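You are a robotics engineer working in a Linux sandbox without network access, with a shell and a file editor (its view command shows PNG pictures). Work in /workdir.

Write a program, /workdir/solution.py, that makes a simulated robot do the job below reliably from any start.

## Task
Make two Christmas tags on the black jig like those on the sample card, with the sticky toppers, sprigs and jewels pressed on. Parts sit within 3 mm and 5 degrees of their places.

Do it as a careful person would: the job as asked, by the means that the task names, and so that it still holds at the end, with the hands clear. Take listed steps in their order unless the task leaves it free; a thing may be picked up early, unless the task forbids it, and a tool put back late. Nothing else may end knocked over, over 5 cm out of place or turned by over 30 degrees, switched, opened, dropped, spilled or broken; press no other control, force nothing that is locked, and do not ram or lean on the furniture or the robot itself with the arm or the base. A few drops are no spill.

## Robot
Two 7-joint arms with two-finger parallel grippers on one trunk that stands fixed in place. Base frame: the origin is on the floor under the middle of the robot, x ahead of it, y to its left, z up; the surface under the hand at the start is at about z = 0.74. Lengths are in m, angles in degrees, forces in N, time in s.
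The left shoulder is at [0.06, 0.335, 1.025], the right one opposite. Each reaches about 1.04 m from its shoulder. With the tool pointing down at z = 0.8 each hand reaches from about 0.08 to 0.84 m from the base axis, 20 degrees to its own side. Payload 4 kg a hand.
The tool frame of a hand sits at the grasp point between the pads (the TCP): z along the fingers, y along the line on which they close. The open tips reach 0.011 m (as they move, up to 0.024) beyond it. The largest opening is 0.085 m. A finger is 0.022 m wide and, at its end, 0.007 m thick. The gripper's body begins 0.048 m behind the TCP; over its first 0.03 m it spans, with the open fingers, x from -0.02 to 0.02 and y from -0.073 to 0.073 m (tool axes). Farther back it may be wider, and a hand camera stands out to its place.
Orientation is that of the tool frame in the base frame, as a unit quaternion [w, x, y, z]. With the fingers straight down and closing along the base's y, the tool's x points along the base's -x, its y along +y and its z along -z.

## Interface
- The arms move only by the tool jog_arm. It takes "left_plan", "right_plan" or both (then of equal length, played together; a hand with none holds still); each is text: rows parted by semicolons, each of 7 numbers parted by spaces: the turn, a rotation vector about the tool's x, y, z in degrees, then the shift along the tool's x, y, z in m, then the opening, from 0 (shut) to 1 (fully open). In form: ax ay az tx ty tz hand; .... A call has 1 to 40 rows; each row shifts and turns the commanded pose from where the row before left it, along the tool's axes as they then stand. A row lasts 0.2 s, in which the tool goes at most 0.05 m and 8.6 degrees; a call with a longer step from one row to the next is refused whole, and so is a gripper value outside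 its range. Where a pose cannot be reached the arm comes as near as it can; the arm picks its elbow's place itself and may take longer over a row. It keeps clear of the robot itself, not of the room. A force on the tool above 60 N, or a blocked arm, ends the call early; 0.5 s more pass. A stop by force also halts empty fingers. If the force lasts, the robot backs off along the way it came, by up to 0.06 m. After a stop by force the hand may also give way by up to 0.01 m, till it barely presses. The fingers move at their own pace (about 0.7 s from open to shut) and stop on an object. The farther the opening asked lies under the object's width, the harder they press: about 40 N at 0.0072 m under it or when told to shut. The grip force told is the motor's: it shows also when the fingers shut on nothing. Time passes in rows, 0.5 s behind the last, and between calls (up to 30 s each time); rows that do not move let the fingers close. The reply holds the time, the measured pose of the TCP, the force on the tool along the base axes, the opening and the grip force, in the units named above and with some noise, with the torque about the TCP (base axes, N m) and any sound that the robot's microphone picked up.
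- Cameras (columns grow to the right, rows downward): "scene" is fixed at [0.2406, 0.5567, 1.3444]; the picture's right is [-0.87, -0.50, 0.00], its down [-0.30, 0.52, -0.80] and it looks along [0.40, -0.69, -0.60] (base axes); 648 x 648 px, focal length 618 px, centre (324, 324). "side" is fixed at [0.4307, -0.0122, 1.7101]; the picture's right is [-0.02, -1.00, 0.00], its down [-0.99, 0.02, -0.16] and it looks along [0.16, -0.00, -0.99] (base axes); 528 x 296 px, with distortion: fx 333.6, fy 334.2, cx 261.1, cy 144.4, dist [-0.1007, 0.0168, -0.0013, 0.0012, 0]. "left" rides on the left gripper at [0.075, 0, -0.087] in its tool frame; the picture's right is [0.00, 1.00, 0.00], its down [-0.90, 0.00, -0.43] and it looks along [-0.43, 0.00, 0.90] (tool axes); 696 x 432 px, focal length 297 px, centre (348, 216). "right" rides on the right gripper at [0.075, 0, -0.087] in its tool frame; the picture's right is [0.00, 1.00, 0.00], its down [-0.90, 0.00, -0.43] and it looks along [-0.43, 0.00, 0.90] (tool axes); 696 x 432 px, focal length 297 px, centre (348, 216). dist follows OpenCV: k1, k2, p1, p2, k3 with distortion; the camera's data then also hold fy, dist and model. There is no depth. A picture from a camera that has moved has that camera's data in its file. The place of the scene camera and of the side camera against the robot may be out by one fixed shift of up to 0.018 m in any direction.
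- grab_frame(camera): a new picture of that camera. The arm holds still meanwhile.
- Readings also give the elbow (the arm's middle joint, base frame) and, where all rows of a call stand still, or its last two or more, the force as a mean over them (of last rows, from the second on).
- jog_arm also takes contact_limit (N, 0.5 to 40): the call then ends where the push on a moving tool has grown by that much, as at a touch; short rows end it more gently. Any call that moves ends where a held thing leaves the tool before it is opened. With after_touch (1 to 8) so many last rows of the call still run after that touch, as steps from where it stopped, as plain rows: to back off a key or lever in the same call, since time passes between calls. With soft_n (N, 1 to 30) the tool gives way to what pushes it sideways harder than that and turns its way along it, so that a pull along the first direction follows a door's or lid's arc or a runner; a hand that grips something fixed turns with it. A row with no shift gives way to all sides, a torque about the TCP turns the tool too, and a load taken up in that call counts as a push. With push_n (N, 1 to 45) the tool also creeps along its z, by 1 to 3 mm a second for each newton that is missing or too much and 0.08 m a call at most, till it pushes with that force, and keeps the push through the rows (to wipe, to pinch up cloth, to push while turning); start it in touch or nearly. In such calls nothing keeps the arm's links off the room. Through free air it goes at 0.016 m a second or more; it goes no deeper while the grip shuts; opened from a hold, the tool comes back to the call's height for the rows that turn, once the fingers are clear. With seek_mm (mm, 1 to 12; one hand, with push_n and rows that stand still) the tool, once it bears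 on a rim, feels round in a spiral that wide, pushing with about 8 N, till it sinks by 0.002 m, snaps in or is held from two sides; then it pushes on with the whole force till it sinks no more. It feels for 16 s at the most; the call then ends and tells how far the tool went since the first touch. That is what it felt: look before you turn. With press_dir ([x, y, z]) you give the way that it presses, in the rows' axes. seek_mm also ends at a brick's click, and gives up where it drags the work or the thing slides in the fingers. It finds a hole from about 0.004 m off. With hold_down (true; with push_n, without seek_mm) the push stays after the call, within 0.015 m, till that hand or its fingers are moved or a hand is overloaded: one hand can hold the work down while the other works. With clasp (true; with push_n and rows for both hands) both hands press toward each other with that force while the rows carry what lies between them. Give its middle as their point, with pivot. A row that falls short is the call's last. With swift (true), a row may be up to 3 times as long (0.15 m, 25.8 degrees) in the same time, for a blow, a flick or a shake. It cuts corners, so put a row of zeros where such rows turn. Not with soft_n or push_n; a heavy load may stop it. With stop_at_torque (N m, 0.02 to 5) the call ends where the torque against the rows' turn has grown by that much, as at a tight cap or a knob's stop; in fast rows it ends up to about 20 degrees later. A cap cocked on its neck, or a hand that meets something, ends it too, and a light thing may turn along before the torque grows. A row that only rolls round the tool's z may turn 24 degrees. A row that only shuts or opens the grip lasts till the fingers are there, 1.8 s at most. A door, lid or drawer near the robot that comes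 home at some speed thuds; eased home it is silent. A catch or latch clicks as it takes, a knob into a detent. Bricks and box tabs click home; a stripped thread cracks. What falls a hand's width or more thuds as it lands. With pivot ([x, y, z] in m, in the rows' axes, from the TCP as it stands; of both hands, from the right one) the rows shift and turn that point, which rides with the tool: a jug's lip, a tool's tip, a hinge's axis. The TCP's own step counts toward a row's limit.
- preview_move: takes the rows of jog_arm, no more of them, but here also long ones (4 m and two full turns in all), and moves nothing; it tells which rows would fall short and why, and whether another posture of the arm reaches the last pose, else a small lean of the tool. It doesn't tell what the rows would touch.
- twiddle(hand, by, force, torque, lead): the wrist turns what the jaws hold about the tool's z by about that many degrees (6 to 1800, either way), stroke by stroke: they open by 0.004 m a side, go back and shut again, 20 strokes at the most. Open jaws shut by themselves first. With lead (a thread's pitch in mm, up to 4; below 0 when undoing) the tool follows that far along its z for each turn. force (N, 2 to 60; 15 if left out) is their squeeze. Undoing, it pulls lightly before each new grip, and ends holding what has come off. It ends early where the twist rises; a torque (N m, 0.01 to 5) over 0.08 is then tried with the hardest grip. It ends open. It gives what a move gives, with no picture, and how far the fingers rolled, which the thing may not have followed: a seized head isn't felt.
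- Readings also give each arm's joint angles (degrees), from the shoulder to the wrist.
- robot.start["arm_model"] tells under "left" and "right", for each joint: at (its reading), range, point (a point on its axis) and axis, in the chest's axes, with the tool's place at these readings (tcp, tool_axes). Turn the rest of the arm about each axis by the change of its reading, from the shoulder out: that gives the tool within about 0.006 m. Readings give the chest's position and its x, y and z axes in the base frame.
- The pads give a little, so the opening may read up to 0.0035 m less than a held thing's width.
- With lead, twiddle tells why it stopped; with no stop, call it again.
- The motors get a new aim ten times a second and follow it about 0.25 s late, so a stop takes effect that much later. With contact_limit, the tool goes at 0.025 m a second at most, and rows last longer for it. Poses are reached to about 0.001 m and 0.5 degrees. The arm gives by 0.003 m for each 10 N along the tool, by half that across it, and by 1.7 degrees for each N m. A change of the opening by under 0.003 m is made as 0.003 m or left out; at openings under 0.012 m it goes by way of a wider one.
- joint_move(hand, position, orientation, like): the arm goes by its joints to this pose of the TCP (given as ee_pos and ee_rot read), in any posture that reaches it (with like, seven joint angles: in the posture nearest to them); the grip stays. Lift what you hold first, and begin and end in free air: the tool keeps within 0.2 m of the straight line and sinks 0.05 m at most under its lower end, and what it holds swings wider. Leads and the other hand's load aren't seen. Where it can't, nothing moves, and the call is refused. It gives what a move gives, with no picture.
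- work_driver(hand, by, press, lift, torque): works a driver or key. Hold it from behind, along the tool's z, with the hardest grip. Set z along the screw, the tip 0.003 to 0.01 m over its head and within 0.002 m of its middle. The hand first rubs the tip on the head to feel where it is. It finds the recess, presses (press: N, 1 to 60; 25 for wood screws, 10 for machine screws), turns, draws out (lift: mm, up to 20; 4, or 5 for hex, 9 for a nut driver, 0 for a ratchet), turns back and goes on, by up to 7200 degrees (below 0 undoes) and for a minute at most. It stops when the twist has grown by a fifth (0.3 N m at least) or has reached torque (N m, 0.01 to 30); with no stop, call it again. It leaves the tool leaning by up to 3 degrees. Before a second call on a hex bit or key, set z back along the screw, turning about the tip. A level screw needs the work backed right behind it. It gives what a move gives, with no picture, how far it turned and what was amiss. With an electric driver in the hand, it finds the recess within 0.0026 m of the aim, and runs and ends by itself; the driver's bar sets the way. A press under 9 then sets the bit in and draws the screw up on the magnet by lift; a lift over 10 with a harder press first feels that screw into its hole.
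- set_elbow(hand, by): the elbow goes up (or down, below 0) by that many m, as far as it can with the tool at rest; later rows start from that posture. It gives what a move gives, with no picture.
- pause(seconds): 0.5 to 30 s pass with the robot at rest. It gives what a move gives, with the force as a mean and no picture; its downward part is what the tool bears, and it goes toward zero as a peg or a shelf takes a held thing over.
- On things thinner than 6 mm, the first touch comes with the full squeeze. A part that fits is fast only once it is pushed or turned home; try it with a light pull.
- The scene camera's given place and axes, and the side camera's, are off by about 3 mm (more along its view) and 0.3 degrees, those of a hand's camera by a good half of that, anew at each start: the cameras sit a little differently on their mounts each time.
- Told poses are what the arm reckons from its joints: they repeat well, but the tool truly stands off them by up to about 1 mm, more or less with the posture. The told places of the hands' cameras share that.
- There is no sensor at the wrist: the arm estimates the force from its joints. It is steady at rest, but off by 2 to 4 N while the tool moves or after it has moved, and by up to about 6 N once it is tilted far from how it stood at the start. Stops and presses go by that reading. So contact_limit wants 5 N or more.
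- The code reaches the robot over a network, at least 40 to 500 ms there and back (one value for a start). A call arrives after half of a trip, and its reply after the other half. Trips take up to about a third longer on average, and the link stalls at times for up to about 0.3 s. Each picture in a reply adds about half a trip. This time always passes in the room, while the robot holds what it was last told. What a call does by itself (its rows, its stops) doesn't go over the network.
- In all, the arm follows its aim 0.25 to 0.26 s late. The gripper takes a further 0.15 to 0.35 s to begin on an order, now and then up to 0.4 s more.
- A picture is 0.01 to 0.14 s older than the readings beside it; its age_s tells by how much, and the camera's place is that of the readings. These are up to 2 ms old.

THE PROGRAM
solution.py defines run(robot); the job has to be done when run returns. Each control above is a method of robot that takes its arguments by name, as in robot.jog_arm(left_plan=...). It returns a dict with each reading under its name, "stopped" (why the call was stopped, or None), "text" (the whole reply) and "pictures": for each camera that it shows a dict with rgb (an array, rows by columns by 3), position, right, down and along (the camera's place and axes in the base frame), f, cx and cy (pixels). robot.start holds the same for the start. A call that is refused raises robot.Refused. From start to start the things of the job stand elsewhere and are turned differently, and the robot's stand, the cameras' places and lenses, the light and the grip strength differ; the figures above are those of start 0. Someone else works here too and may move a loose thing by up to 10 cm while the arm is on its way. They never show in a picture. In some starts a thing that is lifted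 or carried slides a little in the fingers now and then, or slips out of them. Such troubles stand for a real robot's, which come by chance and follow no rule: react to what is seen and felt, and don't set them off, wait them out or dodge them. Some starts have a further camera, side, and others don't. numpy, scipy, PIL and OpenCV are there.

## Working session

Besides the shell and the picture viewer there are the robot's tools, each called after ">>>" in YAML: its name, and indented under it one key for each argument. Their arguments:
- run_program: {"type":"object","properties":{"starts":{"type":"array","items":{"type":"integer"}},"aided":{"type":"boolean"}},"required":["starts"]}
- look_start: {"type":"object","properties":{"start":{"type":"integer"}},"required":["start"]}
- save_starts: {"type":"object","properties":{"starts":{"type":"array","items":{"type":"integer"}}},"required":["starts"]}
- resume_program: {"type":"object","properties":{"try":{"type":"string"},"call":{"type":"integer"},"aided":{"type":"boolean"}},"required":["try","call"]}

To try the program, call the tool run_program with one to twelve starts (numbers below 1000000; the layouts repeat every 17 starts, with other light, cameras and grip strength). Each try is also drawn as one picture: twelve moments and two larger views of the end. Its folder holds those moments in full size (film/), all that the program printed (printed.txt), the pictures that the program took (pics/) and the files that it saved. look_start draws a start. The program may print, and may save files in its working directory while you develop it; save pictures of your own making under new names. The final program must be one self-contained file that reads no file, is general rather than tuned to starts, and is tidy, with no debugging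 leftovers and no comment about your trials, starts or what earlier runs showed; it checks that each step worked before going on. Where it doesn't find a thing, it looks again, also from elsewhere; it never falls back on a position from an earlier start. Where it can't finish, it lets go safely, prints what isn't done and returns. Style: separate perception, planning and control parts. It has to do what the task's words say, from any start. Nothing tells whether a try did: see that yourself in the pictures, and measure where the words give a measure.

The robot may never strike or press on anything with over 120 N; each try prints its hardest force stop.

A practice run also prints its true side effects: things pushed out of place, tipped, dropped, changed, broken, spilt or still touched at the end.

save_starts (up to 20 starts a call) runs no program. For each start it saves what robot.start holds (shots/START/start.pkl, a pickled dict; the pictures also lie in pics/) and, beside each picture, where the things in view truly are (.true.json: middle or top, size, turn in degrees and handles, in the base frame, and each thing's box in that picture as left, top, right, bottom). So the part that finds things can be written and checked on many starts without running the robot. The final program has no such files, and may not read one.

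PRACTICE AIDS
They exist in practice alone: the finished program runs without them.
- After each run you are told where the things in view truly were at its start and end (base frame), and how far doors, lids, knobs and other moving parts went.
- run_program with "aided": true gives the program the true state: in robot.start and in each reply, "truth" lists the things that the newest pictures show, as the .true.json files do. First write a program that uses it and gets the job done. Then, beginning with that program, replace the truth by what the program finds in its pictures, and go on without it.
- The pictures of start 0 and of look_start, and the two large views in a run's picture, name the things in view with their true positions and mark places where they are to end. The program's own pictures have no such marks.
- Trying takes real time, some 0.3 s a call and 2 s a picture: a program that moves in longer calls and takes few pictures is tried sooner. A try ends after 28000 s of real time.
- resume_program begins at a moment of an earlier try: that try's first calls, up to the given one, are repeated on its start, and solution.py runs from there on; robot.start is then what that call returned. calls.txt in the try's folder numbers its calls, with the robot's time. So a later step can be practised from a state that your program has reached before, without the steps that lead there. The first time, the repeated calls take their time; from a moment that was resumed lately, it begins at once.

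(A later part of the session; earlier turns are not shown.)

```bash
cd /workdir && cat src/c_models.py
```

```text
# --------------------------------------------------------------------------------------
# Perception: how things look, and where they lie
# --------------------------------------------------------------------------------------

# Qualities of a match from which on it is trusted, or worth a closer look.
SURE, LIKELY = 0.55, 0.38
PAPER_WHITE = (200, 198, 188)


class Shape:
    """A flat thing. Subclasses say how well poses of it fit a picture."""
    symmetry = 1
    map_step = 0.7 * MM

    def __init__(self, name, drawing, height):
        self.name, self.drawing, self.height = name, drawing, height
        self.in_hand = self  # how it looks between the fingers
        self.back = None     # how it looks face down, turned over about its y
        self.outline = drawing.outline()
        self.radius = np.linalg.norm(self.outline, axis=1).max()
        self.is_large = self.radius > 40 * MM  # enough for its size in a picture to tell its height
        inside = (np.argwhere(drawing.mask[::16, ::16]) * 16 - drawing.half) * drawing.STEP * MM
        self.cover = np.pad(np.vstack([self.outline, inside]), ((0, 0), (0, 1)))

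    def score(self, view, poses, blur):
        """For each pose a measure to maximise; blur (m) widens its peak."""
        raise NotImplementedError

    def quality(self, view, pose):
        """From 0 to 1: how surely the thing is seen at this pose."""
        raise NotImplementedError

    def shows_this_side(self, views, pose):
        """Whether close views bear out this side of a thing whose two sides are alike from afar."""
        return True

    def features(self, rgb):
        return rgb

    def template(self, yaw):
        return self.drawing.render(self.map_step, yaw)

    def likeness(self, rgb, seen, yaws):
        """For each cell of a map, how like the thing it looks, and at which yaw."""
        image = self.features(rgb).astype(np.float32)
        image[~seen] = image[seen].mean(axis=0)
        maps = []
        for yaw in yaws:
            colours, mask = self.template(yaw)
            padded = cv2.copyMakeBorder(image, *[len(mask) // 2] * 4, cv2.BORDER_REPLICATE)
            match = cv2.matchTemplate(padded, self.features(colours).astype(np.float32),
                                      cv2.TM_CCOEFF_NORMED, mask=mask.astype(np.uint8))
            maps.append(np.where(np.abs(match) <= 1, match, 0))
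        return np.max(maps, axis=0), np.asarray(yaws)[np.argmax(maps, axis=0)]


class Printed(Shape):
    """A thing known by the picture on its face."""

    def __init__(self, name, drawing, height, face):
        super().__init__(name, drawing, height)
        step = np.sqrt(drawing.mask.sum() / 1400) * drawing.STEP * MM
        colours, mask = drawing.render(step)
        cells = np.argwhere(mask) - len(mask) // 2
        self.points = np.c_[cells * step, np.full(len(cells), face)]
        self.colours = colours[mask]
        self.back = Blank(name, drawing.mask[::-1], height)

    def score(self, view, poses, blur=0):
        rgb, seen = view.read(spread(poses, self.points))
        weights = seen[..., None].astype(np.float32)
        found, wanted = ((c - weighted_mean(c, weights)[:, None]) * weights for c in (rgb, self.colours[None]))
        norm = np.sqrt((found ** 2).sum(axis=(1, 2)) * (wanted ** 2).sum(axis=(1, 2)))
        return (found * wanted).sum(axis=(1, 2)) / (norm + 1) * np.minimum(seen.mean(axis=1) / 0.45, 1)

    def quality(self, view, pose):
        rgb, seen = view.read(spread(pose, self.points))
        if not seen.any():
            return 0.0
        off_colour = np.linalg.norm(chroma(rgb[seen].mean(axis=0)) - chroma(self.colours[seen[0]].mean(axis=0)))
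        return float(self.score(view, pose)[0] - 6 * max(off_colour - 0.08, 0))


class Edged(Shape):
    """A thing known by its edges: rows of x, y, z, the outward normal's x and y, and the
    depth of a wall under the edge that looks like the top."""
    least_seen = 0.3

    def __init__(self, name, drawing, height, edges):
        super().__init__(name, drawing, height)
        self.edges = edges
        self.normals = np.pad(edges[:, 3:5], ((0, 0), (0, 1)))

    def edge(self, inner, outer):
        return contrast(inner, outer)

    def _strength(self, view, poses, width, shift=0.0):
        """Contrast across each edge, moved outward by shift, and whether it is in sight."""
        points = spread(poses, self.edges[:, :3])
        normals = spread(poses, self.edges[:, :3] + self.normals) - points
        faces_camera = ((view.origin - points) * normals).sum(axis=-1) > 0
        points[..., 2] -= faces_camera * self.edges[:, 5]
        return self._across(view, points + shift * normals, width * normals)

    def _across(self, view, points, steps):
        inner, inner_seen = view.read(points - steps)
        outer, outer_seen = view.read(points + steps)
        return self.edge(inner, outer), inner_seen & outer_seen

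    def score(self, view, poses, blur):
        width = max(blur, np.linalg.norm(view.origin - np.atleast_2d(poses)[0, :3]) / view.focal)
        strength, seen = self._strength(view, poses, width)
        return weighted_mean(strength, seen) * np.minimum(seen.mean(axis=1) / self.least_seen, 1)

    def quality(self, view, pose):
        """The share of the edges that are stronger than what lies just beside them."""
        width = 1.2 * np.linalg.norm(view.origin - pose[:3]) / view.focal
        strength, seen = self._strength(view, pose, width)
        beside = np.maximum(*(self._strength(view, pose, width, side * 3 * width)[0] for side in (-1, 1)))
        sharp = (strength > beside) & (strength > 0.2)
        return float(weighted_mean(sharp, seen)[0] * min(seen.mean() / self.least_seen, 1))


class Cutout(Edged):
    """A thing known by how its outline stands out from the ground."""

    def template(self, yaw):
        """The thing within a neutral border."""
        colours, mask = super().template(yaw)
        colours[~mask] = 100
        return colours, ndimage.binary_dilation(mask, iterations=4)


class Tag(Cutout):
    map_step = 1.5 * MM

    def features(self, rgb):
        return chroma(rgb)

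    def edge(self, inner, outer):
        return colour_contrast(inner, outer)

    def quality(self, view, pose):
        colours, mask = self.drawing.render(4 * MM)
        cells = np.argwhere(mask) - len(mask) // 2
        rgb, seen = view.read(spread(pose, np.c_[cells * 4 * MM, np.full(len(cells), self.height)]))
        alike = np.linalg.norm(chroma(rgb) - chroma(colours[mask]), axis=-1) < 0.17
        return super().quality(view, pose) * min(weighted_mean(alike, seen)[0] / 0.5, 1)


class Blank(Cutout):
    """The plain white back of a topper or sprig."""
    map_step = 1 * MM

    def __init__(self, name, mask, height):
        drawing = Drawing(len(mask) // 2 * Drawing.STEP)
        drawing.rgb[mask] = PAPER_WHITE
        super().__init__(name, drawing, height, outline_edges(drawing.outline()[::3], height))
        cells = np.argwhere(ndimage.binary_erosion(mask, iterations=12)[::12, ::12]) * 12 - drawing.half
        self.face = np.c_[cells * drawing.STEP * MM, np.full(len(cells), height)]

    def features(self, rgb):
        return rgb.min(axis=-1, keepdims=True)

    def edge(self, inner, outer):
        return contrast(inner, outer) * (inner.min(axis=-1) > outer.min(axis=-1))

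    def quality(self, view, pose):
        rgb, seen = view.read(spread(pose, self.face))
        white = np.median(rgb.mean(axis=-1)) * chroma(np.array(PAPER_WHITE, float)) * 3
        return (super().quality(view, pose) * weighted_mean(colour_contrast(rgb, white) < 0.35, seen)[0]) ** 3


class Jewel(Edged):
    """A round faceted stone, known by its colour and by the rim of its crown."""
    symmetry = 10
    least_seen = 0.45
    map_step = 0.6 * MM
    RADIUS, WALL, HEIGHT = 6.0 * MM, 3.3 * MM, 6.5 * MM
    profile = np.array([(RADIUS, 0), (RADIUS, WALL), (4.6 * MM, 5.3 * MM), (2.85 * MM, HEIGHT)])
    facet_damping = 0.5

    def __init__(self, name, colour, colour_range):
        drawing = Drawing(8)
        drawing.stroke(colour, 2 * self.RADIUS / MM, [(0, 0)])
        super().__init__(name, drawing, self.HEIGHT, circle_edges((0, 0), self.RADIUS, self.WALL, 64))
        self.tint, self.colour_range = chroma(np.array(colour, float)), colour_range
        self.crown = np.vstack([circle_edges((0, 0), r * MM, 5 * MM, 8 * r)[:, :3] for r in (1, 2, 3, 4)])

    def _has_colour(self, rgb):
        """From 0 to 1."""
        return 1 / (1 + (np.linalg.norm(chroma(rgb) - self.tint, axis=-1) / self.colour_range) ** 4)

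    def _colour_share(self, view, pose):
        rgb, seen = view.read(spread(pose, self.crown))
        return weighted_mean(self._has_colour(rgb), seen)[0]

    def _rim(self, view, poses):
        """Points along the outline that the stone has from this camera."""
        places = np.atleast_2d(poses)[:, None, :3]
        ray = places[0, 0] - view.origin
        spans = self.profile[:, 0] - np.outer(self.normals @ ray / ray[2], self.profile[:, 1])
        radius, z = self.profile[np.argmax(spans, axis=1)].T
        return places + radius[:, None] * self.normals + z[:, None] * UP

    def edge(self, inner, outer):
        """Facets differ in brightness alone, so edges within the stone's colour count for little."""
        within = self.facet_damping * self._has_colour(outer)
        return colour_contrast(inner, outer) * self._has_colour(inner) * (1 - within)

    def _strength(self, view, poses, width, shift=0.0):
        return self._across(view, self._rim(view, poses) + shift * self.normals, width * self.normals)

    def likeness(self, rgb, seen, yaws):
        """How well the stone's colour fills a disc, and how it stands out on its weaker sides."""
        def shifted(offset):
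            return cv2.warpAffine(rgb, np.c_[np.eye(2), -offset[::-1] / self.map_step], seen.shape[::-1])

        ring = np.sort([self.edge(shifted(normal * (self.RADIUS - 2.4 * MM)), shifted(normal * (self.RADIUS + 2.4 * MM)))
                        for normal in self.edges[::4, 3:5]], axis=0)
        disc = self.drawing.render(self.map_step)[1].astype(np.float32)
        coloured = cv2.filter2D(self._has_colour(rgb) * seen, -1, disc / disc.sum())
        return 4 * ring[:10].mean(axis=0) * np.minimum(coloured / 0.6, 1), np.full(seen.shape, yaws[len(yaws) // 2])

    def quality(self, view, pose):
        return super().quality(view, pose) * min(self._colour_share(view, pose) / 0.5, 1)

    def facets(self, view, pose):
        """From 0 to 1: whether the brightness varies every way. On a flat mirror it does so across one edge at most."""
        points, rgb, _ = view.from_above(pose, self.RADIUS, pose[2] + 6 * MM, 0.5 * MM)
        slopes = np.dstack(np.gradient(ndimage.gaussian_filter(np.log(rgb.sum(axis=-1) + 30), 0.7)))
        slopes = slopes[np.linalg.norm(points[..., :2] - pose[:2], axis=-1) < 4 * MM]
        variation = np.linalg.eigvalsh(slopes.T @ slopes / len(slopes))[0]
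        return variation / (variation + 0.018 ** 2)

    def shows_this_side(self, views, pose):
        return min(self.facets(view, pose) for view in views) > 0.5


class JewelBack(Jewel):
    """The flat, shiny back of a stone."""
    profile = np.array([(Jewel.RADIUS, Jewel.HEIGHT)])
    facet_damping = 0.0

    def quality(self, view, pose):
        return super().quality(view, pose) * min(2 - 2 * self.facets(view, pose), 1)

    def shows_this_side(self, views, pose):
        return not super().shows_this_side(views, pose)


class Mirror(Jewel):
    """A colourless stone. Its wall looks like the ground, and glare on its top can outshine its rim."""
    profile = Jewel.profile[1:]
    facet_damping = 0.7

    def quality(self, view, pose):
        """High where it stands out all round by more than the ground varies, and is no darker."""
        (inner, inner_seen), (outer, outer_seen), (beyond, _) = (
            view.read(self._rim(view, pose) + shift * MM * self.normals) for shift in (-2.5, 1, 3))
        step = colour_contrast(inner, outer) * self._has_colour(inner)
        stands_out = (step > np.maximum(colour_contrast(outer, beyond), 0.3)) & inner_seen & outer_seen
        brightness = min(inner.mean() / (0.9 * outer.mean() + 1), 1)
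        return float((stands_out.mean() * brightness * min(self._colour_share(view, pose) / 0.85, 1)) ** 2)


class MirrorBack(JewelBack, Mirror):
    """The back of a colourless stone."""


class HeldMirror(Mirror):
    """A colourless stone between the black fingers: it is dark but for its flat top."""
    least_seen = 0.8

    def edge(self, inner, outer):
        return contrast(inner, outer) * (outer.sum(axis=-1) > inner.sum(axis=-1))

    def _strength(self, view, poses, width, shift=0.0):
        """Contrast across the far side of its outline and the near side of its top."""
        places, normals = np.atleast_2d(poses)[:, None, :3], self.normals
        ray = places[0, 0] - view.origin
        far = normals @ ray / np.hypot(ray[0], ray[1]) > 0.6
        rim, rim_seen = super()._strength(view, poses, width, shift)
        top_edge = places + (self.profile[-1, 0] + shift) * normals + self.HEIGHT * UP
        top, top_seen = self._across(view, top_edge, -width * normals)
        return np.where(far, rim, top), np.where(far, rim_seen, top_seen)

    def quality(self, view, pose):
        return Edged.quality(self, view, pose)


def circle_edges(middle, radius, z, count):
    angles = np.arange(count) * 2 * np.pi / count
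    normals = np.c_[np.cos(angles), np.sin(angles)]
    return np.c_[middle + radius * normals, np.full(count, z), normals, np.zeros(count)]


def polygon_edges(corners, z, wall):
    """Edge samples along a polygon (mm, anticlockwise), leaving out its rounded corners."""
    corners, rows = np.array(corners, float) * MM, []
    for start, end in zip(corners, np.roll(corners, -1, axis=0)):
        length = np.linalg.norm(end - start)
        along = (end - start) / length
        rows += [[*(start + s * along), z, along[1], -along[0], wall]
                 for s in np.linspace(2.5 * MM, length - 2.5 * MM, int(length / MM))]
    return np.array(rows)


def outline_edges(outline, z):
    """Edge samples at the points of an outline."""
    along = np.roll(outline, -1, axis=0) - np.roll(outline, 1, axis=0)
    normals = along[:, ::-1] * [1, -1] / np.linalg.norm(along, axis=1, keepdims=True)
    normals *= np.sign((normals * outline).sum())
    return np.c_[outline, np.full(len(outline), z), normals, np.zeros(len(outline))]


def rectangle(y, half_x, half_y):
    return [(half_x, y - half_y), (half_x, y + half_y), (-half_x, y + half_y), (-half_x, y - half_y)]


TAG_CORNERS = [(53, -14), (53, 14), (37.5, 29), (-53, 29), (-53, -29), (37.5, -29)]
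PAD_COLOUR = (122, 126, 128)
BURGUNDY = [(110, 28, 42)]
RAINBOW = [(175, 115, 162), (152, 110, 147), (122, 102, 127), (104, 117, 126), (105, 139, 129), (122, 153, 109),
           (163, 163, 95), (179, 146, 92), (182, 133, 107), (180, 117, 119), (195, 125, 134)]
JOY_SCRIPT = [
    [(13.9, 12.6), (4.1, 12.1), (-10.0, 11.1), (-19.8, 13.6), (-23.0, 18.6), (-19.5, 21.6), (-13.6, 18.4),
     (-8.9, 12.6), (-1.6, 4.4)],
    [(-2.1, 3.7), (-1.4, 5.0), (13.5, 6.0), (14.8, 2.1), (6.7, 0.0), (-0.1, 0.5), (-2.3, 2.5)],
    [(1.6, -1.3), (4.9, -4.8)],
    [(19.6, -3.8), (16.2, -4.5), (7.7, -4.4), (4.4, -8.0), (7.8, -11.3)],
    [(23.2, -9.8), (17.2, -9.9), (3.4, -11.7), (-9.5, -9.7), (-12.8, -4.6), (-8.5, -1.9), (-1.4, -7.4),
     (1.3, -10.9), (13.2, -20.8), (20.4, -20.3), (22.2, -17.7)]]


def draw_tag(drawing, bands, x=0, y=0):
    """A tag whose colour runs through the bands from its foot to its hole."""
    blank = Drawing(drawing.half * drawing.STEP)
    blank.polygon((1, 1, 1), np.add(TAG_CORNERS, (x, y)))
    rows, columns = np.nonzero(blank.mask)
    along = (rows - drawing.half) * drawing.STEP - x
    for channel, values in enumerate(np.transpose(bands)):
        drawing.rgb[rows, columns, channel] = np.interp(along, np.linspace(-50, 50, len(bands)), values)


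def make_tag(name, bands):
    drawing = Drawing(70)
    draw_tag(drawing, bands)
    hole = circle_edges((PAD_PINS[0, 0], 0), 2.85 * MM, 2 * MM, 16)
    return Tag(name, drawing, 2 * MM, np.vstack([polygon_edges(TAG_CORNERS, 2 * MM, 2 * MM), hole]))


def make_topper(name, script, sheet, scale):
    drawing = Drawing(36)
    drawing.stroke(script, 3.4 * scale, [(17.7 * scale, 12.8 * scale)])
    for line in JOY_SCRIPT:
        drawing.stroke(script, 2.3 * scale, np.multiply(line, scale))
    drawing.backing(sheet, 1.6)
    return Printed(name, drawing, 5.4 * MM, 5.4 * MM)


def make_berry_sprig():
    drawing, green, red = Drawing(22), (40, 100, 60), (170, 25, 32)
    drawing.stroke(green, 1.2, [(0, 15.6), (0, -11.5)])
    for side in (-1, 1):
        drawing.stroke(green, 4.0, [(1.4 * side, 8.7), (4.2 * side, 4.6)])
        drawing.stroke(green, 3.9, [(1.3 * side, 1.6), (3.9 * side, -2.7)])
        drawing.stroke(red, 4.9, [(3.2 * side, -8.9)])
    drawing.stroke(red, 4.9, [(0, -13.9)])
    drawing.backing(PAPER_WHITE, 1.5)
    return Printed("berry sprig", drawing, 5.0 * MM, 4.6 * MM)


def make_fir_sprig():
    drawing = Drawing(22)
    drawing.stroke(PAPER_WHITE, 1.25, [(0, 14.8), (0, -14.2)])
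    for k, side in itertools.product(range(8), (-1, 1)):
        drawing.stroke(PAPER_WHITE, 1.25, [(0, 11.5 - 3.49 * k), ((6.2 - 0.6 * k) * side, 6.9 - 3.1 * k)])
    drawing.backing((25, 68, 40), 1.1)
    return Printed("fir sprig", drawing, 5.0 * MM, 5.0 * MM)


def make_jig():
    drawing, plate, pads = Drawing(125), rectangle(0, 66, 89), [rectangle(y, 50, 25) for y in (-43, 43)]
    drawing.polygon((110, 120, 122), rectangle(0, 74, 97))
    drawing.polygon((48, 50, 54), plate)
    for pad in pads:
        drawing.polygon(PAD_COLOUR, pad)
    edges = [polygon_edges(plate, 8.2 * MM, 8.2 * MM)[::2]] + [polygon_edges(pad, PAD_TOP, 0) for pad in pads]
    jig = Edged("jig", drawing, PAD_TOP, np.vstack(edges))
    jig.map_step = 2 * MM
    return jig


def make_sample_card():
    drawing, card = Drawing(115), rectangle(0, 62, 80)
    drawing.polygon((110, 120, 122), rectangle(0, 70, 88))
    drawing.polygon((200, 198, 186), card)
    draw_tag(drawing, RAINBOW, 6, 43)
    draw_tag(drawing, BURGUNDY, 6, -43)
    shape = Edged("sample card", drawing, CARD_TOP, polygon_edges(card, CARD_TOP, 0))
    shape.map_step = 2 * MM
    return shape


JIG = make_jig()
SAMPLE_CARD = make_sample_card()
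RAINBOW_TAG = make_tag("rainbow tag", RAINBOW)
BURGUNDY_TAG = make_tag("burgundy tag", BURGUNDY)
WHITE_TOPPER = make_topper("white topper", (220, 216, 205), (148, 142, 154), 1.0)
GOLD_TOPPER = make_topper("gold topper", (185, 155, 90), (110, 62, 72), 0.985)
BERRY_SPRIG = make_berry_sprig()
FIR_SPRIG = make_fir_sprig()
SILVER_JEWEL = Mirror("silver jewel", (150, 150, 150), 0.04)
SILVER_JEWEL.in_hand = HeldMirror("silver jewel", (150, 150, 150), 0.04)
SILVER_JEWEL.back = MirrorBack("silver jewel", (150, 150, 150), 0.04)
GOLD_JEWEL = Jewel("gold jewel", (180, 130, 24), 0.11)
GOLD_JEWEL.back = JewelBack("gold jewel", (190, 147, 42), 0.1)


def refine(shape, views, pose, start=0.8 * MM, free_height=False):
    """Climb from pose to the best fit of the shape in all the views."""
    ray = pose[:3] - np.mean([view.origin for view in views], axis=0)
    moves = [[1, 0, 0, 0], [0, 1, 0, 0]]
    if shape.symmetry == 1:
        moves.append([0, 0, 0, 1 / shape.radius])
    if free_height:
        moves.append([*(2 * ray / ray[2]), 0])
    moves = np.array(list(itertools.product((0, -1, 1), repeat=len(moves)))) @ np.array(moves)
    step = start
    while step > 0.04 * MM:
        for _ in range(8):
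            poses = pose + step * moves
            best = np.argmax(sum(shape.score(view, poses, step) for view in views))
            pose = poses[best]
            if best == 0:
                break
        step /= 2
    return pose


def scores(shape, view, poses, blur):
    return np.concatenate([shape.score(view, poses[i:i + 200], blur) for i in range(0, len(poses), 200)])


def turns(shape, swing, step):
    """Yaws within swing either way that move the shape's edge by about step."""
    count = int(swing * shape.radius / step) if shape.symmetry == 1 else 0
    return swing * np.arange(-count, count + 1) / max(count, 1)


def track(shape, view, guess, reach=6 * MM, swing=np.radians(12)):
    """The best pose of the shape near a guess, and its quality."""
    step = 1.5 * MM if shape.is_large else 1 * MM
    shifts = step * np.arange(-int(reach / step), int(reach / step) + 1)
    poses = guess + np.array(list(itertools.product(shifts, shifts, [0], turns(shape, swing, 1.5 * step))))
    pose = refine(shape, [view], poses[np.argmax(scores(shape, view, poses, step))], step / 2)
    return pose, shape.quality(view, pose)


def track_held(shape, view, gripped, hand_yaw, floor):
    """The pose of a held shape that was gripped at a pose, and its quality. It lies midway
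    between the pads, but may have turned or slid along them, or down as far as floor."""
    drops = [0, 2, 4, 6] if shape.is_large else [0]
    slides = np.array(list(itertools.product(range(-6, 7), (-0.8, 0, 0.8), drops, turns(shape, np.radians(12), 1.5 * MM))))
    poses = gripped + np.c_[slides[:, :3] * [MM, MM, -MM] @ turn(hand_yaw).T, slides[:, 3]]
    best = np.argmax(scores(shape, view, poses, 1 * MM) * (1 - 0.025 * np.abs(slides[:, 0])))
    pose = refine(shape, [view], poses[best], 0.5 * MM, free_height=shape.is_large)
    quality, drop = shape.quality(view, pose), gripped[2] - pose[2]
    if not shape.is_large:
        across = turn(hand_yaw)[:, 1]
        off_middle = (pose - gripped)[:3] @ across
        pose[:3] -= across * (off_middle - np.clip(off_middle, -0.5 * MM, 0.5 * MM))
        # A small thing that slid down looks as if it had come toward the camera.
        drift = (along_sight(view, shape, pose, pose[2] - 1 * MM) - pose)[:2]
        drop = (gripped - pose)[:2] @ drift / (drift @ drift) * MM
    z = gripped[2] if abs(drop) < 1.5 * MM or (drop < 0 and not shape.is_large) else max(gripped[2] - drop, floor)
    return along_sight(view, shape, pose, z), quality


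def search(shape, view, middle, radius, yaw_range=np.radians(24), count=3):
    """Poses of the shape at the height of middle and within radius of it, with their
    qualities, best first."""
    points, rgb, seen = view.from_above(middle, radius + shape.radius, middle[2] + 0.7 * shape.height, shape.map_step)
    if seen.mean() < 0.01:
        return []
    steps = int(np.ceil(yaw_range / np.radians(8)))
    likeness, yaws = shape.likeness(rgb, seen, middle[3] + yaw_range * np.arange(-steps, steps + 1) / max(steps, 1))
    likeness[~seen | (np.linalg.norm(points[..., :2] - middle[:2], axis=-1) > radius)] = 0
    peaks = np.argwhere((likeness == ndimage.maximum_filter(likeness, int(1.5 * shape.radius / shape.map_step)))
                        & (likeness > 0.25))
    found = []
    for cell in sorted(map(tuple, peaks), key=lambda cell: -likeness[cell])[:count]:
        pose = refine(shape, [view], np.r_[points[cell][:2], middle[2], yaws[cell]], 2 * shape.map_step)
        found.append((pose, shape.quality(view, pose)))
    return sorted(found, key=lambda item: -item[1])


def along_sight(view, shape, pose, z):
    """The pose at height z in which the shape would be seen where it is seen at pose."""
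    ray = pose[:3] + 0.7 * shape.height * UP - view.origin
    return pose + np.r_[ray * (z - pose[2]) / ray[2], 0]


def triangulate(shape, sightings):
    """The pose, height included, of a shape seen as (view, pose) from two or more places."""
    lift = 0.7 * shape.height * UP
    rays = [pose[:3] + lift - view.origin for view, pose in sightings]
    flatten = [np.eye(3) - np.outer(ray, ray) / (ray @ ray) for ray in rays]
    meeting = np.linalg.solve(sum(flatten), sum(m @ view.origin for m, (view, _) in zip(flatten, sightings)))
    start = np.r_[meeting - lift, sightings[-1][1][3]]
    return refine(shape, [view for view, _ in sightings], start, 0.4 * MM, free_height=True)


def agreed_poses(shape, views, middle, radius, count, allowed=lambda pose: True):
    """The count allowed poses near middle that the views bear out best, or none."""
    poses = []
    for view in views:
        for pose, _ in search(shape, view, middle, radius, count=count + shape.symmetry):
            if allowed(pose) and all(apart(pose, other) > shape.radius / 2 for other in poses):
                poses.append(refine(shape, views, pose))
    ratings = [sorted(shape.quality(view, pose) for view in views)[-2] for pose in poses]
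    best = [poses[k] for k in np.argsort(ratings)[::-1][:count] if ratings[k] > LIKELY]
    return best if len(best) == count else []


def share_followed(shape, pose, before, after):
    """How much of the hand's shift between two views a thing at pose has gone along with: 0 to 1."""
    step, shares = 0.5 * MM, np.linspace(-0.25, 1.25, 13)
    mask = ndimage.binary_dilation(np.pad(shape.drawing.render(step)[1], 4), iterations=4)
    cells = np.argwhere(mask) - len(mask) // 2
    points = spread(pose, np.c_[cells * step, np.full(len(cells), 0.7 * shape.height)])
    old, old_seen = before.read(points)
    new, new_seen = after.read(points + shares[:, None, None] * (after.origin - before.origin))
    seen = old_seen & new_seen.all(axis=0)
    return shares[np.argmin(weighted_mean(colour_contrast(old, new), seen))]


def footprints(things):
    """Points (n, 2) that cover things given as (shape, pose)."""
    return np.vstack([np.empty((0, 2))] + [spread(pose, shape.cover)[0, :, :2] for shape, pose in things])


def read_trimmings(tag, shapes, views, guess):
    """The pose of a finished tag and the poses of its trimmings, in the order of shapes; or None."""
    poses = agreed_poses(tag, views, guess, 0.02, 1)
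    if not poses:
        return None
    base, found = poses[0], []

    def is_bare(pose):
        return (np.all(np.abs(relative(base, pose)[:2]) < tag.outline.max(axis=0) - 4 * MM)
                and np.all(np.linalg.norm(footprints(found) - pose[:2], axis=1) > 4 * MM))

    for shape in dict.fromkeys(shapes):
        poses = agreed_poses(shape, views, base + [0, 0, tag.height, 0], 0.05, shapes.count(shape), is_bare)
        if not poses:
            return None
        found += [(shape, pose) for pose in poses]
    return base, [pose for _, pose in found]


def colour_gains(view, jig):
    """Gains that give the jig's pads their own colour in this camera."""
    spots = MM * np.array(list(itertools.product(range(-35, 36, 5), (-55, -43, -31, 31, 43, 55), [PAD_TOP / MM])))
    rgb, seen = view.read(spread(jig, spots))
    return chroma(np.array(PAD_COLOUR, float)) / chroma(np.median(rgb[seen], axis=0))
```

```bash
cd /workdir && cat src/d_planning.py src/e_control.py
```

```text
# --------------------------------------------------------------------------------------
# Planning
# --------------------------------------------------------------------------------------

@dataclass(frozen=True)
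class Part:
    """A kind of part and how it may be handled."""
    shape: Shape
    step: int     # the leaflet's step in which it is put on
    holds: tuple  # (yaw of the hand, middle of the contact along the pad, allowed shifts of the pad)
    wall: float   # height of the sides that the pads can bear on
    clearance: float = 1.1 * MM  # of the fingertips over its underside, to keep them off the glue

    def face_down(self):
        mirrored = tuple((np.pi - yaw, middle, shifts) for yaw, middle, shifts in self.holds)
        return Part(self.shape.back, self.step, mirrored, self.shape.height)


def holds(*rows):
    """Holds in degrees and mm, each also with the hand turned half round."""
    return tuple((np.radians(yaw + half), sign * middle * MM, tuple(MM * np.array(shifts)))
                 for yaw, middle, shifts in rows for half, sign in ((0, 1), (180, -1)))


TAG_HOLDS = holds((0, 0, (0, -12, 12, -24, 24)))
TOPPER_HOLDS = holds((0, 10, (0,)))
SPRIG_SHIFTS = (0, -2, 2, -4, 4, -6, 6)
JEWEL_HOLDS = holds(*((yaw, 0, SPRIG_SHIFTS) for yaw in range(-90, 90, 9)))

TAGS = [Part(shape, 2, TAG_HOLDS, 2 * MM, -6 * MM) for shape in (BURGUNDY_TAG, RAINBOW_TAG)]

# What goes on each tag, in an order that leaves room for the fingers.
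TRIMMINGS = {
    RAINBOW_TAG: [Part(BERRY_SPRIG, 3, holds((90, -2, (0,)), (0, 0, SPRIG_SHIFTS)), 3.8 * MM),
                  Part(FIR_SPRIG, 3, holds((0, 0, SPRIG_SHIFTS)), 3.8 * MM),
                  Part(WHITE_TOPPER, 3, TOPPER_HOLDS, 4.2 * MM),
                  Part(SILVER_JEWEL, 4, JEWEL_HOLDS, Jewel.WALL)],
    BURGUNDY_TAG: [Part(GOLD_TOPPER, 3, TOPPER_HOLDS, 4.2 * MM),
                   *3 * [Part(GOLD_JEWEL, 4, JEWEL_HOLDS, Jewel.WALL)]],
}

APPROACH_GAP = 3.5 * MM
RELEASE_GAP = 1.8 * MM
DODGE = 0.7 * MM
LEAST_OVERLAP = 1.9 * MM   # of a pad and the side that it bears on
PEDESTAL_ROOM = 6 * MM     # for the fingertips under the edge of a part on its pedestal
REACH_MARGIN = MM * np.array([4, 0, 20, 0])
CROWN_OPENING = 10.1 * MM  # of the fingers that press on the steep slopes of a jewel
PITCHES = np.radians([0, *(sign * size for size in (3, 6, 9, 12, 15, 18, 21, 24) for sign in (1, -1))])


@dataclass
class Grip:
    """How a thing is held: the TCP's pose in the thing's frame, the hand's pitch, and the width held."""
    pose: np.ndarray
    pitch: float
    width: float

    @property
    def clearance(self):
        """The height of the fingertips' lowest corner over the thing's underside."""
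        return self.pose[2] - tip_drop(self.width, self.pitch)

    @property
    def depth(self):
        """How far the fingertips stand out under the thing."""
        return max(-self.clearance, 0)


@dataclass
class Transfer:
    """A way to take a part and to lay it."""
    grip: Grip
    spin: float         # the turn that a jewel is taken to have when gripped
    offset: np.ndarray  # from the part's place, to make room for the fingers
    gap: float          # between each finger and the part on the way down to it


def tool_axes(yaw, pitch):
    """Fingers down; at yaw 0 they close along y and a pitch leans their tips forward."""
    cos, sin = np.cos(pitch), np.sin(pitch)
    return turn(yaw) @ np.array([[-cos, 0, sin], [0, 1, 0], [-sin, 0, -cos]])


def beyond_reach(side, pose, pitch):
    """The level vector by which pose lies beyond the reach of the left (1) or right (-1) arm."""
    wrist = pose[:3] - WRIST_TO_TCP * tool_axes(pose[3], pitch)[:, 2] - SHOULDER * [1, side, 1]
    out = np.hypot(wrist[0], wrist[1])
    return wrist * [1, 1, 0] * max(1 - np.sqrt(WRIST_REACH ** 2 - wrist[2] ** 2) / out, 0)


def least_pitch(side, pose):
    """The smallest pitch that brings the hand as near to pose as any does."""
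    pitches = np.radians([0, 5, -5, 10, -10, 15, -15, 20, -20, 25, -25])
    return min(pitches, key=lambda pitch: np.linalg.norm(beyond_reach(side, pose, pitch)) + 0.08 * abs(pitch))


def bearing(side, point):
    """The direction in which an arm stretches to reach point."""
    return np.arctan2(point[1] - side * SHOULDER[1], point[0] - SHOULDER[0])


def unwound(side, yaw):
    """The yaw on the one turn that this arm's wrist has: mostly to its own side."""
    return side * (wrap(side * yaw - np.radians(125)) + np.radians(125))


def easy_yaw(side, point):
    """A yaw that looks ahead and keeps the wrist off its stop."""
    return side * max(side * bearing(side, point) + np.radians(12), 0)


def awkwardness(side, tcp):
    """A cost for turning the hand far from ahead, or toward the wrist's stop."""
    past_stop = side * (bearing(side, tcp) - unwound(side, tcp[3]))
    return 0.5 * unwound(side, tcp[3]) ** 2 + 25 * max(past_stop, 0)


def make_grip(part, yaw, middle, shift, pitch, room):
    """The grip on a part with this much room under it, or None where the pads would not get enough of it."""
    outline = part.shape.outline @ turn(yaw)[:2, :2]
    across = outline[np.abs(outline[:, 0] - middle - shift) < FINGER_HALF_WIDTH, 1]
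    slope = np.sin(pitch)
    highest = part.wall - LEAST_OVERLAP + shift * slope - FINGER_HALF_WIDTH * abs(slope)
    if highest < -room:
        return None
    tip_height = np.clip(part.clearance, -room, highest) + FINGER_HALF_WIDTH * abs(slope)
    tip = np.array([middle + shift, (across.max() + across.min()) / 2, tip_height])
    tcp = tip - tip_reach(np.ptp(across)) * np.array([slope, 0, -np.cos(pitch)])
    return Grip(np.r_[turn(yaw) @ tcp, yaw], pitch, np.ptp(across))


def finger_room(tcp, grip, gap, obstacles):
    """How far each finger, opened by gap, stays from obstacles (n, 2); below 0 where it meets them."""
    local = (obstacles - tcp[:2]) @ turn(tcp[3])[:2, :2]
    along = np.abs(local[:, :1] - (tip_reach(grip.width) - 3 * MM) * np.sin(grip.pitch)) - FINGER_HALF_WIDTH
    half = (FINGER_THICKNESS + gap) / 2
    across = np.abs(local[:, 1:] * [1, -1] - grip.width / 2 - half) - half
    outside = np.hypot(np.maximum(along, 0), np.maximum(across, 0))
    return np.min(outside + np.minimum(np.maximum(along, across), 0), axis=0, initial=np.inf)


def finger_middles(tcp, opening):
    """The spots (2, 2) under the middles of the two fingers."""
    return np.array([compose(tcp, [0, side * (opening + FINGER_THICKNESS) / 2, 0, 0])[:2] for side in (-1, 1)])


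def crowding(tcp, grip, gap, obstacles):
    """A cost for fingers that come near obstacles."""
    return float(np.sum(np.maximum(3.5 - finger_room(tcp, grip, gap, obstacles) / MM, 0) ** 2))


def pin_footprints(pad):
    rims = np.vstack([circle_edges(pin[:2], pin[2], 0, 12)[:, :3] for pin in PAD_PINS])
    return spread(pad, rims)[0, :, :2]


def reachable_grip(part, side, ends, hold, room):
    """The most upright grip of this hold with which the arm reaches the part at all of ends."""
    for pitch in PITCHES:
        grip = make_grip(part, *hold, pitch, room)
        if grip and not any(beyond_reach(side, compose(end, grip.pose) + REACH_MARGIN, pitch).any() for end in ends):
            return grip
    return None


def plan_transfers(part, side, source, target, near_source, near_target, raised):
    """Ways for an arm to take a part from source to target past obstacles, best first.
    raised tells that the part lies on its pedestal, with room under its edges."""
    near_source, near_target = (points[np.linalg.norm(points - pose[:2], axis=1) < 0.06]
                                for points, pose in ((near_source, source), (near_target, target)))
    plans = []
    for (yaw, middle, shifts), spin in itertools.product(part.holds, range(part.shape.symmetry)):
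        spun = source + [0, 0, 0, 2 * np.pi * spin / part.shape.symmetry]
        for shift in shifts:
            grip = reachable_grip(part, side, (spun, target), (yaw, middle, shift), PEDESTAL_ROOM * raised)
            if grip is None:
                continue
            taking = compose(spun, grip.pose)
            room = finger_room(taking, grip, 0, near_source).min()
            gap = np.clip(room - 1 * MM, RELEASE_GAP, APPROACH_GAP)
            cost = (30 * abs(grip.pitch) + 0.5 * abs(shift) / MM + 5 * max(part.clearance - grip.clearance, 0) / MM
                    + 2 * (spin != 0) + awkwardness(side, taking) + crowding(taking, grip, APPROACH_GAP, near_source))
            for dodge in (0, -DODGE, DODGE):
                offset = np.r_[turn(yaw) @ [0, dodge, 0], 0]
                laying = compose(compose(target, offset), grip.pose)
                extra = 2 * (dodge != 0) + awkwardness(side, laying) + crowding(laying, grip, RELEASE_GAP, near_target)
                plans.append((cost + extra, Transfer(grip, spun[3] - source[3], offset, gap)))
    return [plan for _, plan in sorted(plans, key=lambda item: item[0])]


def cross_grip(shape, grip):
    """Where a second hand can take a held thing crosswise: the middle of its upper side in the
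    first hand's tool frame, and its width there."""
    outline = shape.outline @ turn(grip.pose[3])[:2, :2]
    across = outline[np.abs(outline[:, 1]) < 6 * MM, 0]
    middle = turn(grip.pose[3]) @ [(across.max() + across.min()) / 2, 0, shape.height]
    return (middle - grip.pose[:3]) @ tool_axes(grip.pose[3], grip.pitch), np.ptp(across)


def make_touch(shape, yaw, shift, pitch):
    """How the fingertips bear on a laid part: shut on a flat top, or astride a jewel's crown,
    which clings to them less."""
    if isinstance(shape, Jewel):
        opening, edge = CROWN_OPENING, -shift
        height = np.interp(opening / 2, *shape.profile[:0:-1].T)
    else:
        opening, edge, height = 0, np.sign(pitch) * FINGER_HALF_WIDTH, shape.height
    tcp = height * UP - tool_axes(yaw, pitch) @ [edge, 0, tip_reach(opening)]
    return Grip(np.r_[tcp, yaw], pitch, opening)


def plan_press(shape, side, pose, obstacles):
    """The best way for an arm to press on a part that lies at pose among obstacles, or None."""
    obstacles = obstacles[np.linalg.norm(obstacles - pose[:2], axis=1) < 0.04]
    options = []
    for yaw, shift in itertools.product(np.radians(range(0, 360, 15)), MM * np.array([0, -2.5, 2.5, -5, 5])):
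        touches = (make_touch(shape, yaw, shift, pitch) for pitch in PITCHES)
        touch = next((touch for touch in touches
                      if not beyond_reach(side, compose(pose, touch.pose) + REACH_MARGIN, touch.pitch).any()), None)
        if touch:
            tcp = compose(pose, touch.pose)
            overhang = max(2 * FINGER_HALF_WIDTH + 8 * MM - np.ptp(shape.outline @ turn(yaw)[:2, 0]), 0)
            options.append((30 * abs(touch.pitch) + (0.5 * abs(shift) + overhang) / MM + awkwardness(side, tcp)
                            + crowding(tcp, touch, 0, obstacles), touch))
    return min(options, key=lambda option: option[0], default=(0, None))[1]


# --------------------------------------------------------------------------------------
# Control
# --------------------------------------------------------------------------------------

OVERSHOOT = 6 * MM  # how far past a surface a hand aims so as to feel it
MEETING = np.array([0.45, 0.0, 0.98])  # where a part goes from hand to hand
CORNER_PITCH = np.radians(35)  # with it, the corners of one hand's pads fit between the other's


class Arm:
    """One arm with its gripper and camera. side is 1 for the left and -1 for the right."""
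    ROWS_PER_CALL = 40
    ROW_TURN = np.radians(8)
    CLEAR_HEIGHT = TABLE + 0.085
    TOUCH = 6.0
    GIVE = 0.72 * MM  # the aim runs ahead of the tool by this for each newton
    PUSH_LEAN = 0.28  # a push that is aimed straight down also drives outward from the shoulder

    def __init__(self, robot, side):
        self.robot, self.side = robot, side
        self.name = "left" if side > 0 else "right"
        self.height_error = 0.0
        self.mount_error = np.zeros(3)
        self.gains = np.ones(3)
        self.reading = robot.start
        self.aim = self.tool
        self.opening = MAX_OPENING
        self.held_width = None
        self.rest_place = None  # pose and pitch at which the held thing can be put down
        self.strain = np.zeros(4)

    @property
    def tool(self):
        """The measured place and axes of the TCP."""
        w, x, y, z = self.reading[self.name + "_ee_rot"]
        place = np.array(self.reading[self.name + "_ee_pos"]) - self.height_error * UP
        return place, Rotation.from_quat([x, y, z, w]).as_matrix()

    @staticmethod
    def _stance(tool):
        """Pose and pitch for a place and axes."""
        place, axes = tool
        return np.r_[place, np.arctan2(-axes[0, 1], axes[1, 1])], np.arctan2(-axes[2, 0], -axes[2, 2])

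    @property
    def pose(self):
        return self._stance(self.tool)[0]

    @property
    def pitch(self):
        return self._stance(self.aim)[1]

    @property
    def width(self):
        return self.reading[self.name + "_grip_width"]

    @property
    def upward_force(self):
        return self.reading[self.name + "_wrist_force"][2]

    @property
    def tip_height(self):
        pose, pitch = self._stance(self.tool)
        return pose[2] - tip_drop(self.width, pitch)

    def _path(self, stops, step):
        """Places and axes, a row apart, from the aim through stops, each a pose and a pitch."""
        path, (pose, pitch) = [], self._stance(self.aim)
        here = np.r_[pose[:3], unwound(self.side, pose[3]), pitch]
        for pose, pitch in stops:
            there = np.r_[pose[:3], unwound(self.side, pose[3]), pitch]
            count = max(np.linalg.norm(there[:3] - here[:3]) / step, np.linalg.norm(there[3:] - here[3:]) / self.ROW_TURN)
            for point in np.linspace(here, there, int(count) + 2)[1:]:
                path.append((point[:3] - beyond_reach(self.side, point[:4], point[4]), tool_axes(*point[3:])))
            here = there
        return path

    def _plan(self, path):
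        rows = []
        for (start, axes), (end, end_axes) in zip([self.aim] + path, path):
            spin = Rotation.from_matrix(axes.T @ end_axes).as_rotvec(degrees=True)
            rows.append(" ".join(f"{value:.6f}" for value in (*spin, *(end - start) @ axes, self.opening / MAX_OPENING)))
        return {self.name + "_plan": ";".join(rows)}

    def _play(self, path, **options):
        """Run a path. Returns why it was stopped, or None."""
        stopped = None
        for first in range(0, len(path), self.ROWS_PER_CALL):
            piece = path[first:first + self.ROWS_PER_CALL]
            self.reading = self.robot.jog_arm(**self._plan(piece), **options)
            stopped = self.reading["stopped"]
            self.aim = self.tool if stopped else piece[-1]
            if stopped:
                break
        if self.held_width is not None and not self.holding():
            raise Trouble("it slipped from the fingers")
        return stopped

    def move(self, *stops, step=0.03):
        """Go through stops in free air and come to rest."""
        for allowed in (2.5 * MM, 5 * MM):
            path = self._path(stops, step)
            stopped = self._play(path + path[-1:])
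            miss = np.linalg.norm(self.tool[0] - path[-1][0])
            if not stopped and miss < allowed:
                return
            self.aim, stops = self.tool, stops[-1:]
            only_let_go = stopped and "left the tool" in stopped and self.held_width is None
            if (stopped or miss > 10 * MM) and not only_let_go:
                break
        raise Trouble(f"the {self.name} arm did not get there ({stopped or 'it fell short'})")

    def shift(self, by, step, force=TOUCH):
        """Shift and turn the aim gently. Returns whether this force stopped the hand."""
        aim, pitch = self._stance(self.aim)
        return bool(self._play(self._path([(aim + by, pitch)], step), contact_limit=force))

    def can_reach(self, stops):
        path = self._path(stops, 0.1)
        path = path[::-(len(path) // self.ROWS_PER_CALL + 1)][::-1]
        return "fall short" not in self.robot.preview_move(**self._plan(path))["text"]

    def route(self, pose, pitch, height=CLEAR_HEIGHT):
        """Stops that lead up to height, across, and down to pose."""
        here, own_pitch = self._stance(self.aim)
        stops = [(np.r_[here[:2], height, here[3]], own_pitch)] if here[2] < height - 1 * MM else []
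        if pose[2] < height:
            stops.append((np.r_[pose[:2], height, pose[3]], pitch))
        return stops + [(pose, pitch)]

    def travel(self, pose, opening=None):
        """Take the empty hand to pose, as upright as its reach allows."""
        self.rise_to(self.CLEAR_HEIGHT)
        self.opening = self.opening if opening is None else opening
        self.move(*self.route(pose, least_pitch(self.side, pose)))

    def rise_to(self, z, step=0.015):
        pose, pitch = self._stance(self.aim)
        if pose[2] < z - 1 * MM:
            self.move((np.r_[pose[:2], z, pose[3]], pitch), step=step)

    def settle(self, pose, tolerance=0.4 * MM):
        """Nudge the aim till the measured pose is at pose, or something is in the way."""
        for gain in (1.0, 0.7, 0.7, 0.7):
            error = np.r_[(pose - self.pose)[:3], wrap(pose[3] - self.pose[3])]
            if np.abs(error[:3]).max() < tolerance and abs(error[3]) < np.radians(0.6):
                return
            if self.shift(gain * error, 2 * MM):
                return

    def feel_down(self, z, step=1 * MM):
        """Lower the TCP toward z. Returns whether something stopped it."""
        return self.shift(np.array([0, 0, z - self.pose[2], 0]), step)

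    def glide(self, *shifts):
        """Shift the aim slowly by each of these in turn, whatever the hand feels."""
        aim, pitch = self._stance(self.aim)
        path = self._path([(aim + shift, pitch) for shift in np.cumsum(shifts, axis=0)], 1.5 * MM)
        self._play(path + path[-1:])

    def bear_down(self, z, force):
        """Lower the TCP to z, where it meets a thing, and stay pushing on that with about this force."""
        way = np.r_[turn(bearing(self.side, self.pose)) @ [-self.PUSH_LEAN, 0, -1], 0]
        unloaded, missing, gap = self.upward_force, force, self.pose[2] - z
        for _ in range(3):
            self.glide([0, 0, -gap, 0], missing * self.GIVE * way)
            self.strain = self.strain + missing * self.GIVE * way
            missing, gap = force - (self.upward_force - unloaded), 0
            if missing < force / 4:
                return
        self.ease_off(0.01)
        raise Trouble("nothing was felt under the fingers")

    def rock(self, angle, edge):
        """Pitch the hand about the line across its fingertips that lies edge from their middle."""
        aim, pitch = self._stance(self.aim)
        pivot = np.array([np.sign(angle) * edge, 0, tip_reach(self.width)])
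        stops = [(aim + np.r_[(self.aim[1] - tool_axes(aim[3], other)) @ pivot, 0], other)
                 for other in np.linspace(pitch, pitch + angle, 6)[1:]]
        if not beyond_reach(self.side, *stops[-1]).any():
            self._play(self._path(stops, 3 * MM))

    def ease_off(self, height, dab=0.0):
        """Take back the push and rise by height. In between, dab once more with this share of the push."""
        strain, self.strain = self.strain, np.zeros(4)
        hop, rest = np.r_[1.5 * MM * UP, 0], np.zeros(4)
        again = [hop, -hop, dab * strain, rest, rest, -dab * strain] if dab else []
        self.glide(-strain, *again, np.r_[height * UP, 0])

    def wiggle(self, angle=np.radians(5)):
        """Turn the hand to and fro, which loosens a held thing that is stuck down."""
        aim, pitch = self._stance(self.aim)
        self._play(self._path([(aim + [0, 0, 0.5 * MM, yaw], pitch) for yaw in (angle, angle, -angle, -angle, 0)], 2 * MM))

    def set_opening(self, opening):
        """Move the fingers, and wait till they are there or have closed on something."""
        self.opening = float(np.clip(opening, 0, MAX_OPENING))
        for _ in range(3):
            self._play([self.aim])
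            if abs(self.width - self.opening) < 1.5 * MM or self.holding():
                return

    def grasp(self, width):
        """Close on a thing of this width. Returns whether one is held; if not, the fingers are open again."""
        opening = self.opening
        self.set_opening(width - SQUEEZE)
        if abs(self.width - width) < 3 * MM and self.holding():
            self.held_width, self.rest_place = self.width, (self.pose, self.pitch)
            return True
        self.set_opening(opening)
        return False

    def holding(self):
        return self.width > self.opening + 1 * MM and self.reading[self.name + "_grip_force"] > 4

    def release(self, gap=RELEASE_GAP):
        if self.held_width is not None:
            opening, self.held_width = self.held_width + 2 * gap, None
            self.set_opening(opening)

    def put_down(self):
        """Carry the held thing over its rest place, lower it till it touches and let it go."""
        pose, pitch = self.rest_place
        above = pose + [0, 0, 0.01, 0]
        self.move(*self.route(above, pitch, max(above[2], self.pose[2]) + 0.015), step=0.02)
        self.settle(above)
        self.feel_down(TABLE + tip_drop(self.width, pitch) - OVERSHOOT, step=2 * MM)
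        self.release()

    def roll(self, angle):
        """Turn the hand about its fingers' axis."""
        place, axes = self.aim
        path = [(place, axes @ turn(part)) for part in np.linspace(0, angle, int(abs(angle) / self.ROW_TURN) + 2)]
        self._play(path[1:] + path[-1:])

    def take_over(self, giver, spot, width, ground):
        """Take a thing from the other hand, crosswise and from its far side, which turns it over.
        spot is the middle of its near side in the giver's tool frame; ground is where it may be put down."""
        yaw, pitch, back = self.side * np.pi / 2, CORNER_PITCH - np.pi / 2, np.array([0, self.side, 0, 0])
        for arm in (self, giver):
            arm.rise_to(MEETING[2])
        giver.move((np.r_[MEETING, -yaw], -np.pi / 2), step=0.02)
        giver.roll(self.side * np.pi / 2)
        corner = giver.tool[0] + giver.tool[1] @ spot + 1.2 * MM * UP
        tcp = np.r_[corner - tool_axes(yaw, pitch) @ [FINGER_HALF_WIDTH, 0, tip_reach(width)], yaw]
        try:
            self.opening = width + 2 * APPROACH_GAP
            self.move((tcp + 0.06 * back, pitch), (tcp + 12 * MM * back, pitch), step=0.02)
            self.settle(tcp + 10 * MM * back)
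            self.shift(-13 * MM * back, 1 * MM)
            if not self.grasp(width):
                raise Trouble("the other hand could not take it")
            self.rest_place = np.r_[ground + tip_drop(width, CORNER_PITCH) * UP, 0], CORNER_PITCH
            giver.release()
        finally:
            self.move((tcp + 0.06 * back, pitch), step=0.01)
            giver.roll(-self.side * np.pi / 2)
            (giver if giver.held_width is None else self).park()

    def look(self):
        picture = dict(self.robot.grab_frame(camera=self.name)["pictures"][self.name])
        picture["position"] = np.array(picture["position"]) - self.height_error * UP
        return View(picture, self.tool, self.width, self.mount_error, self.gains)

    def look_from(self, pose):
        self.travel(pose, MAX_OPENING)
        return self.look()

    def set_height(self, error):
        """Take in that the arm's heights read this much too high."""
        self.height_error += error
        self.aim = (self.aim[0] - error * UP, self.aim[1])

    @property
    def parking(self):
        return np.array([0.42, 0.38 * self.side, 1.0, np.radians(40) * self.side])

    def park(self):
        if apart(self.pose, self.parking) > 0.02:
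            self.travel(self.parking)

    def unfold(self):
        """Go to the parking place in the elbow-out posture that unwound() counts on."""
        axes = tool_axes(self.parking[3], 0)
        x, y, z, w = Rotation.from_matrix(axes).as_quat()
        try:
            self.reading = self.robot.joint_move(hand=self.name, position=self.parking[:3].tolist(),
                                                 orientation=[w, x, y, z], like=ELBOW_OUT)
            self.aim = self.tool
        except self.robot.Refused:
            self.park()
```

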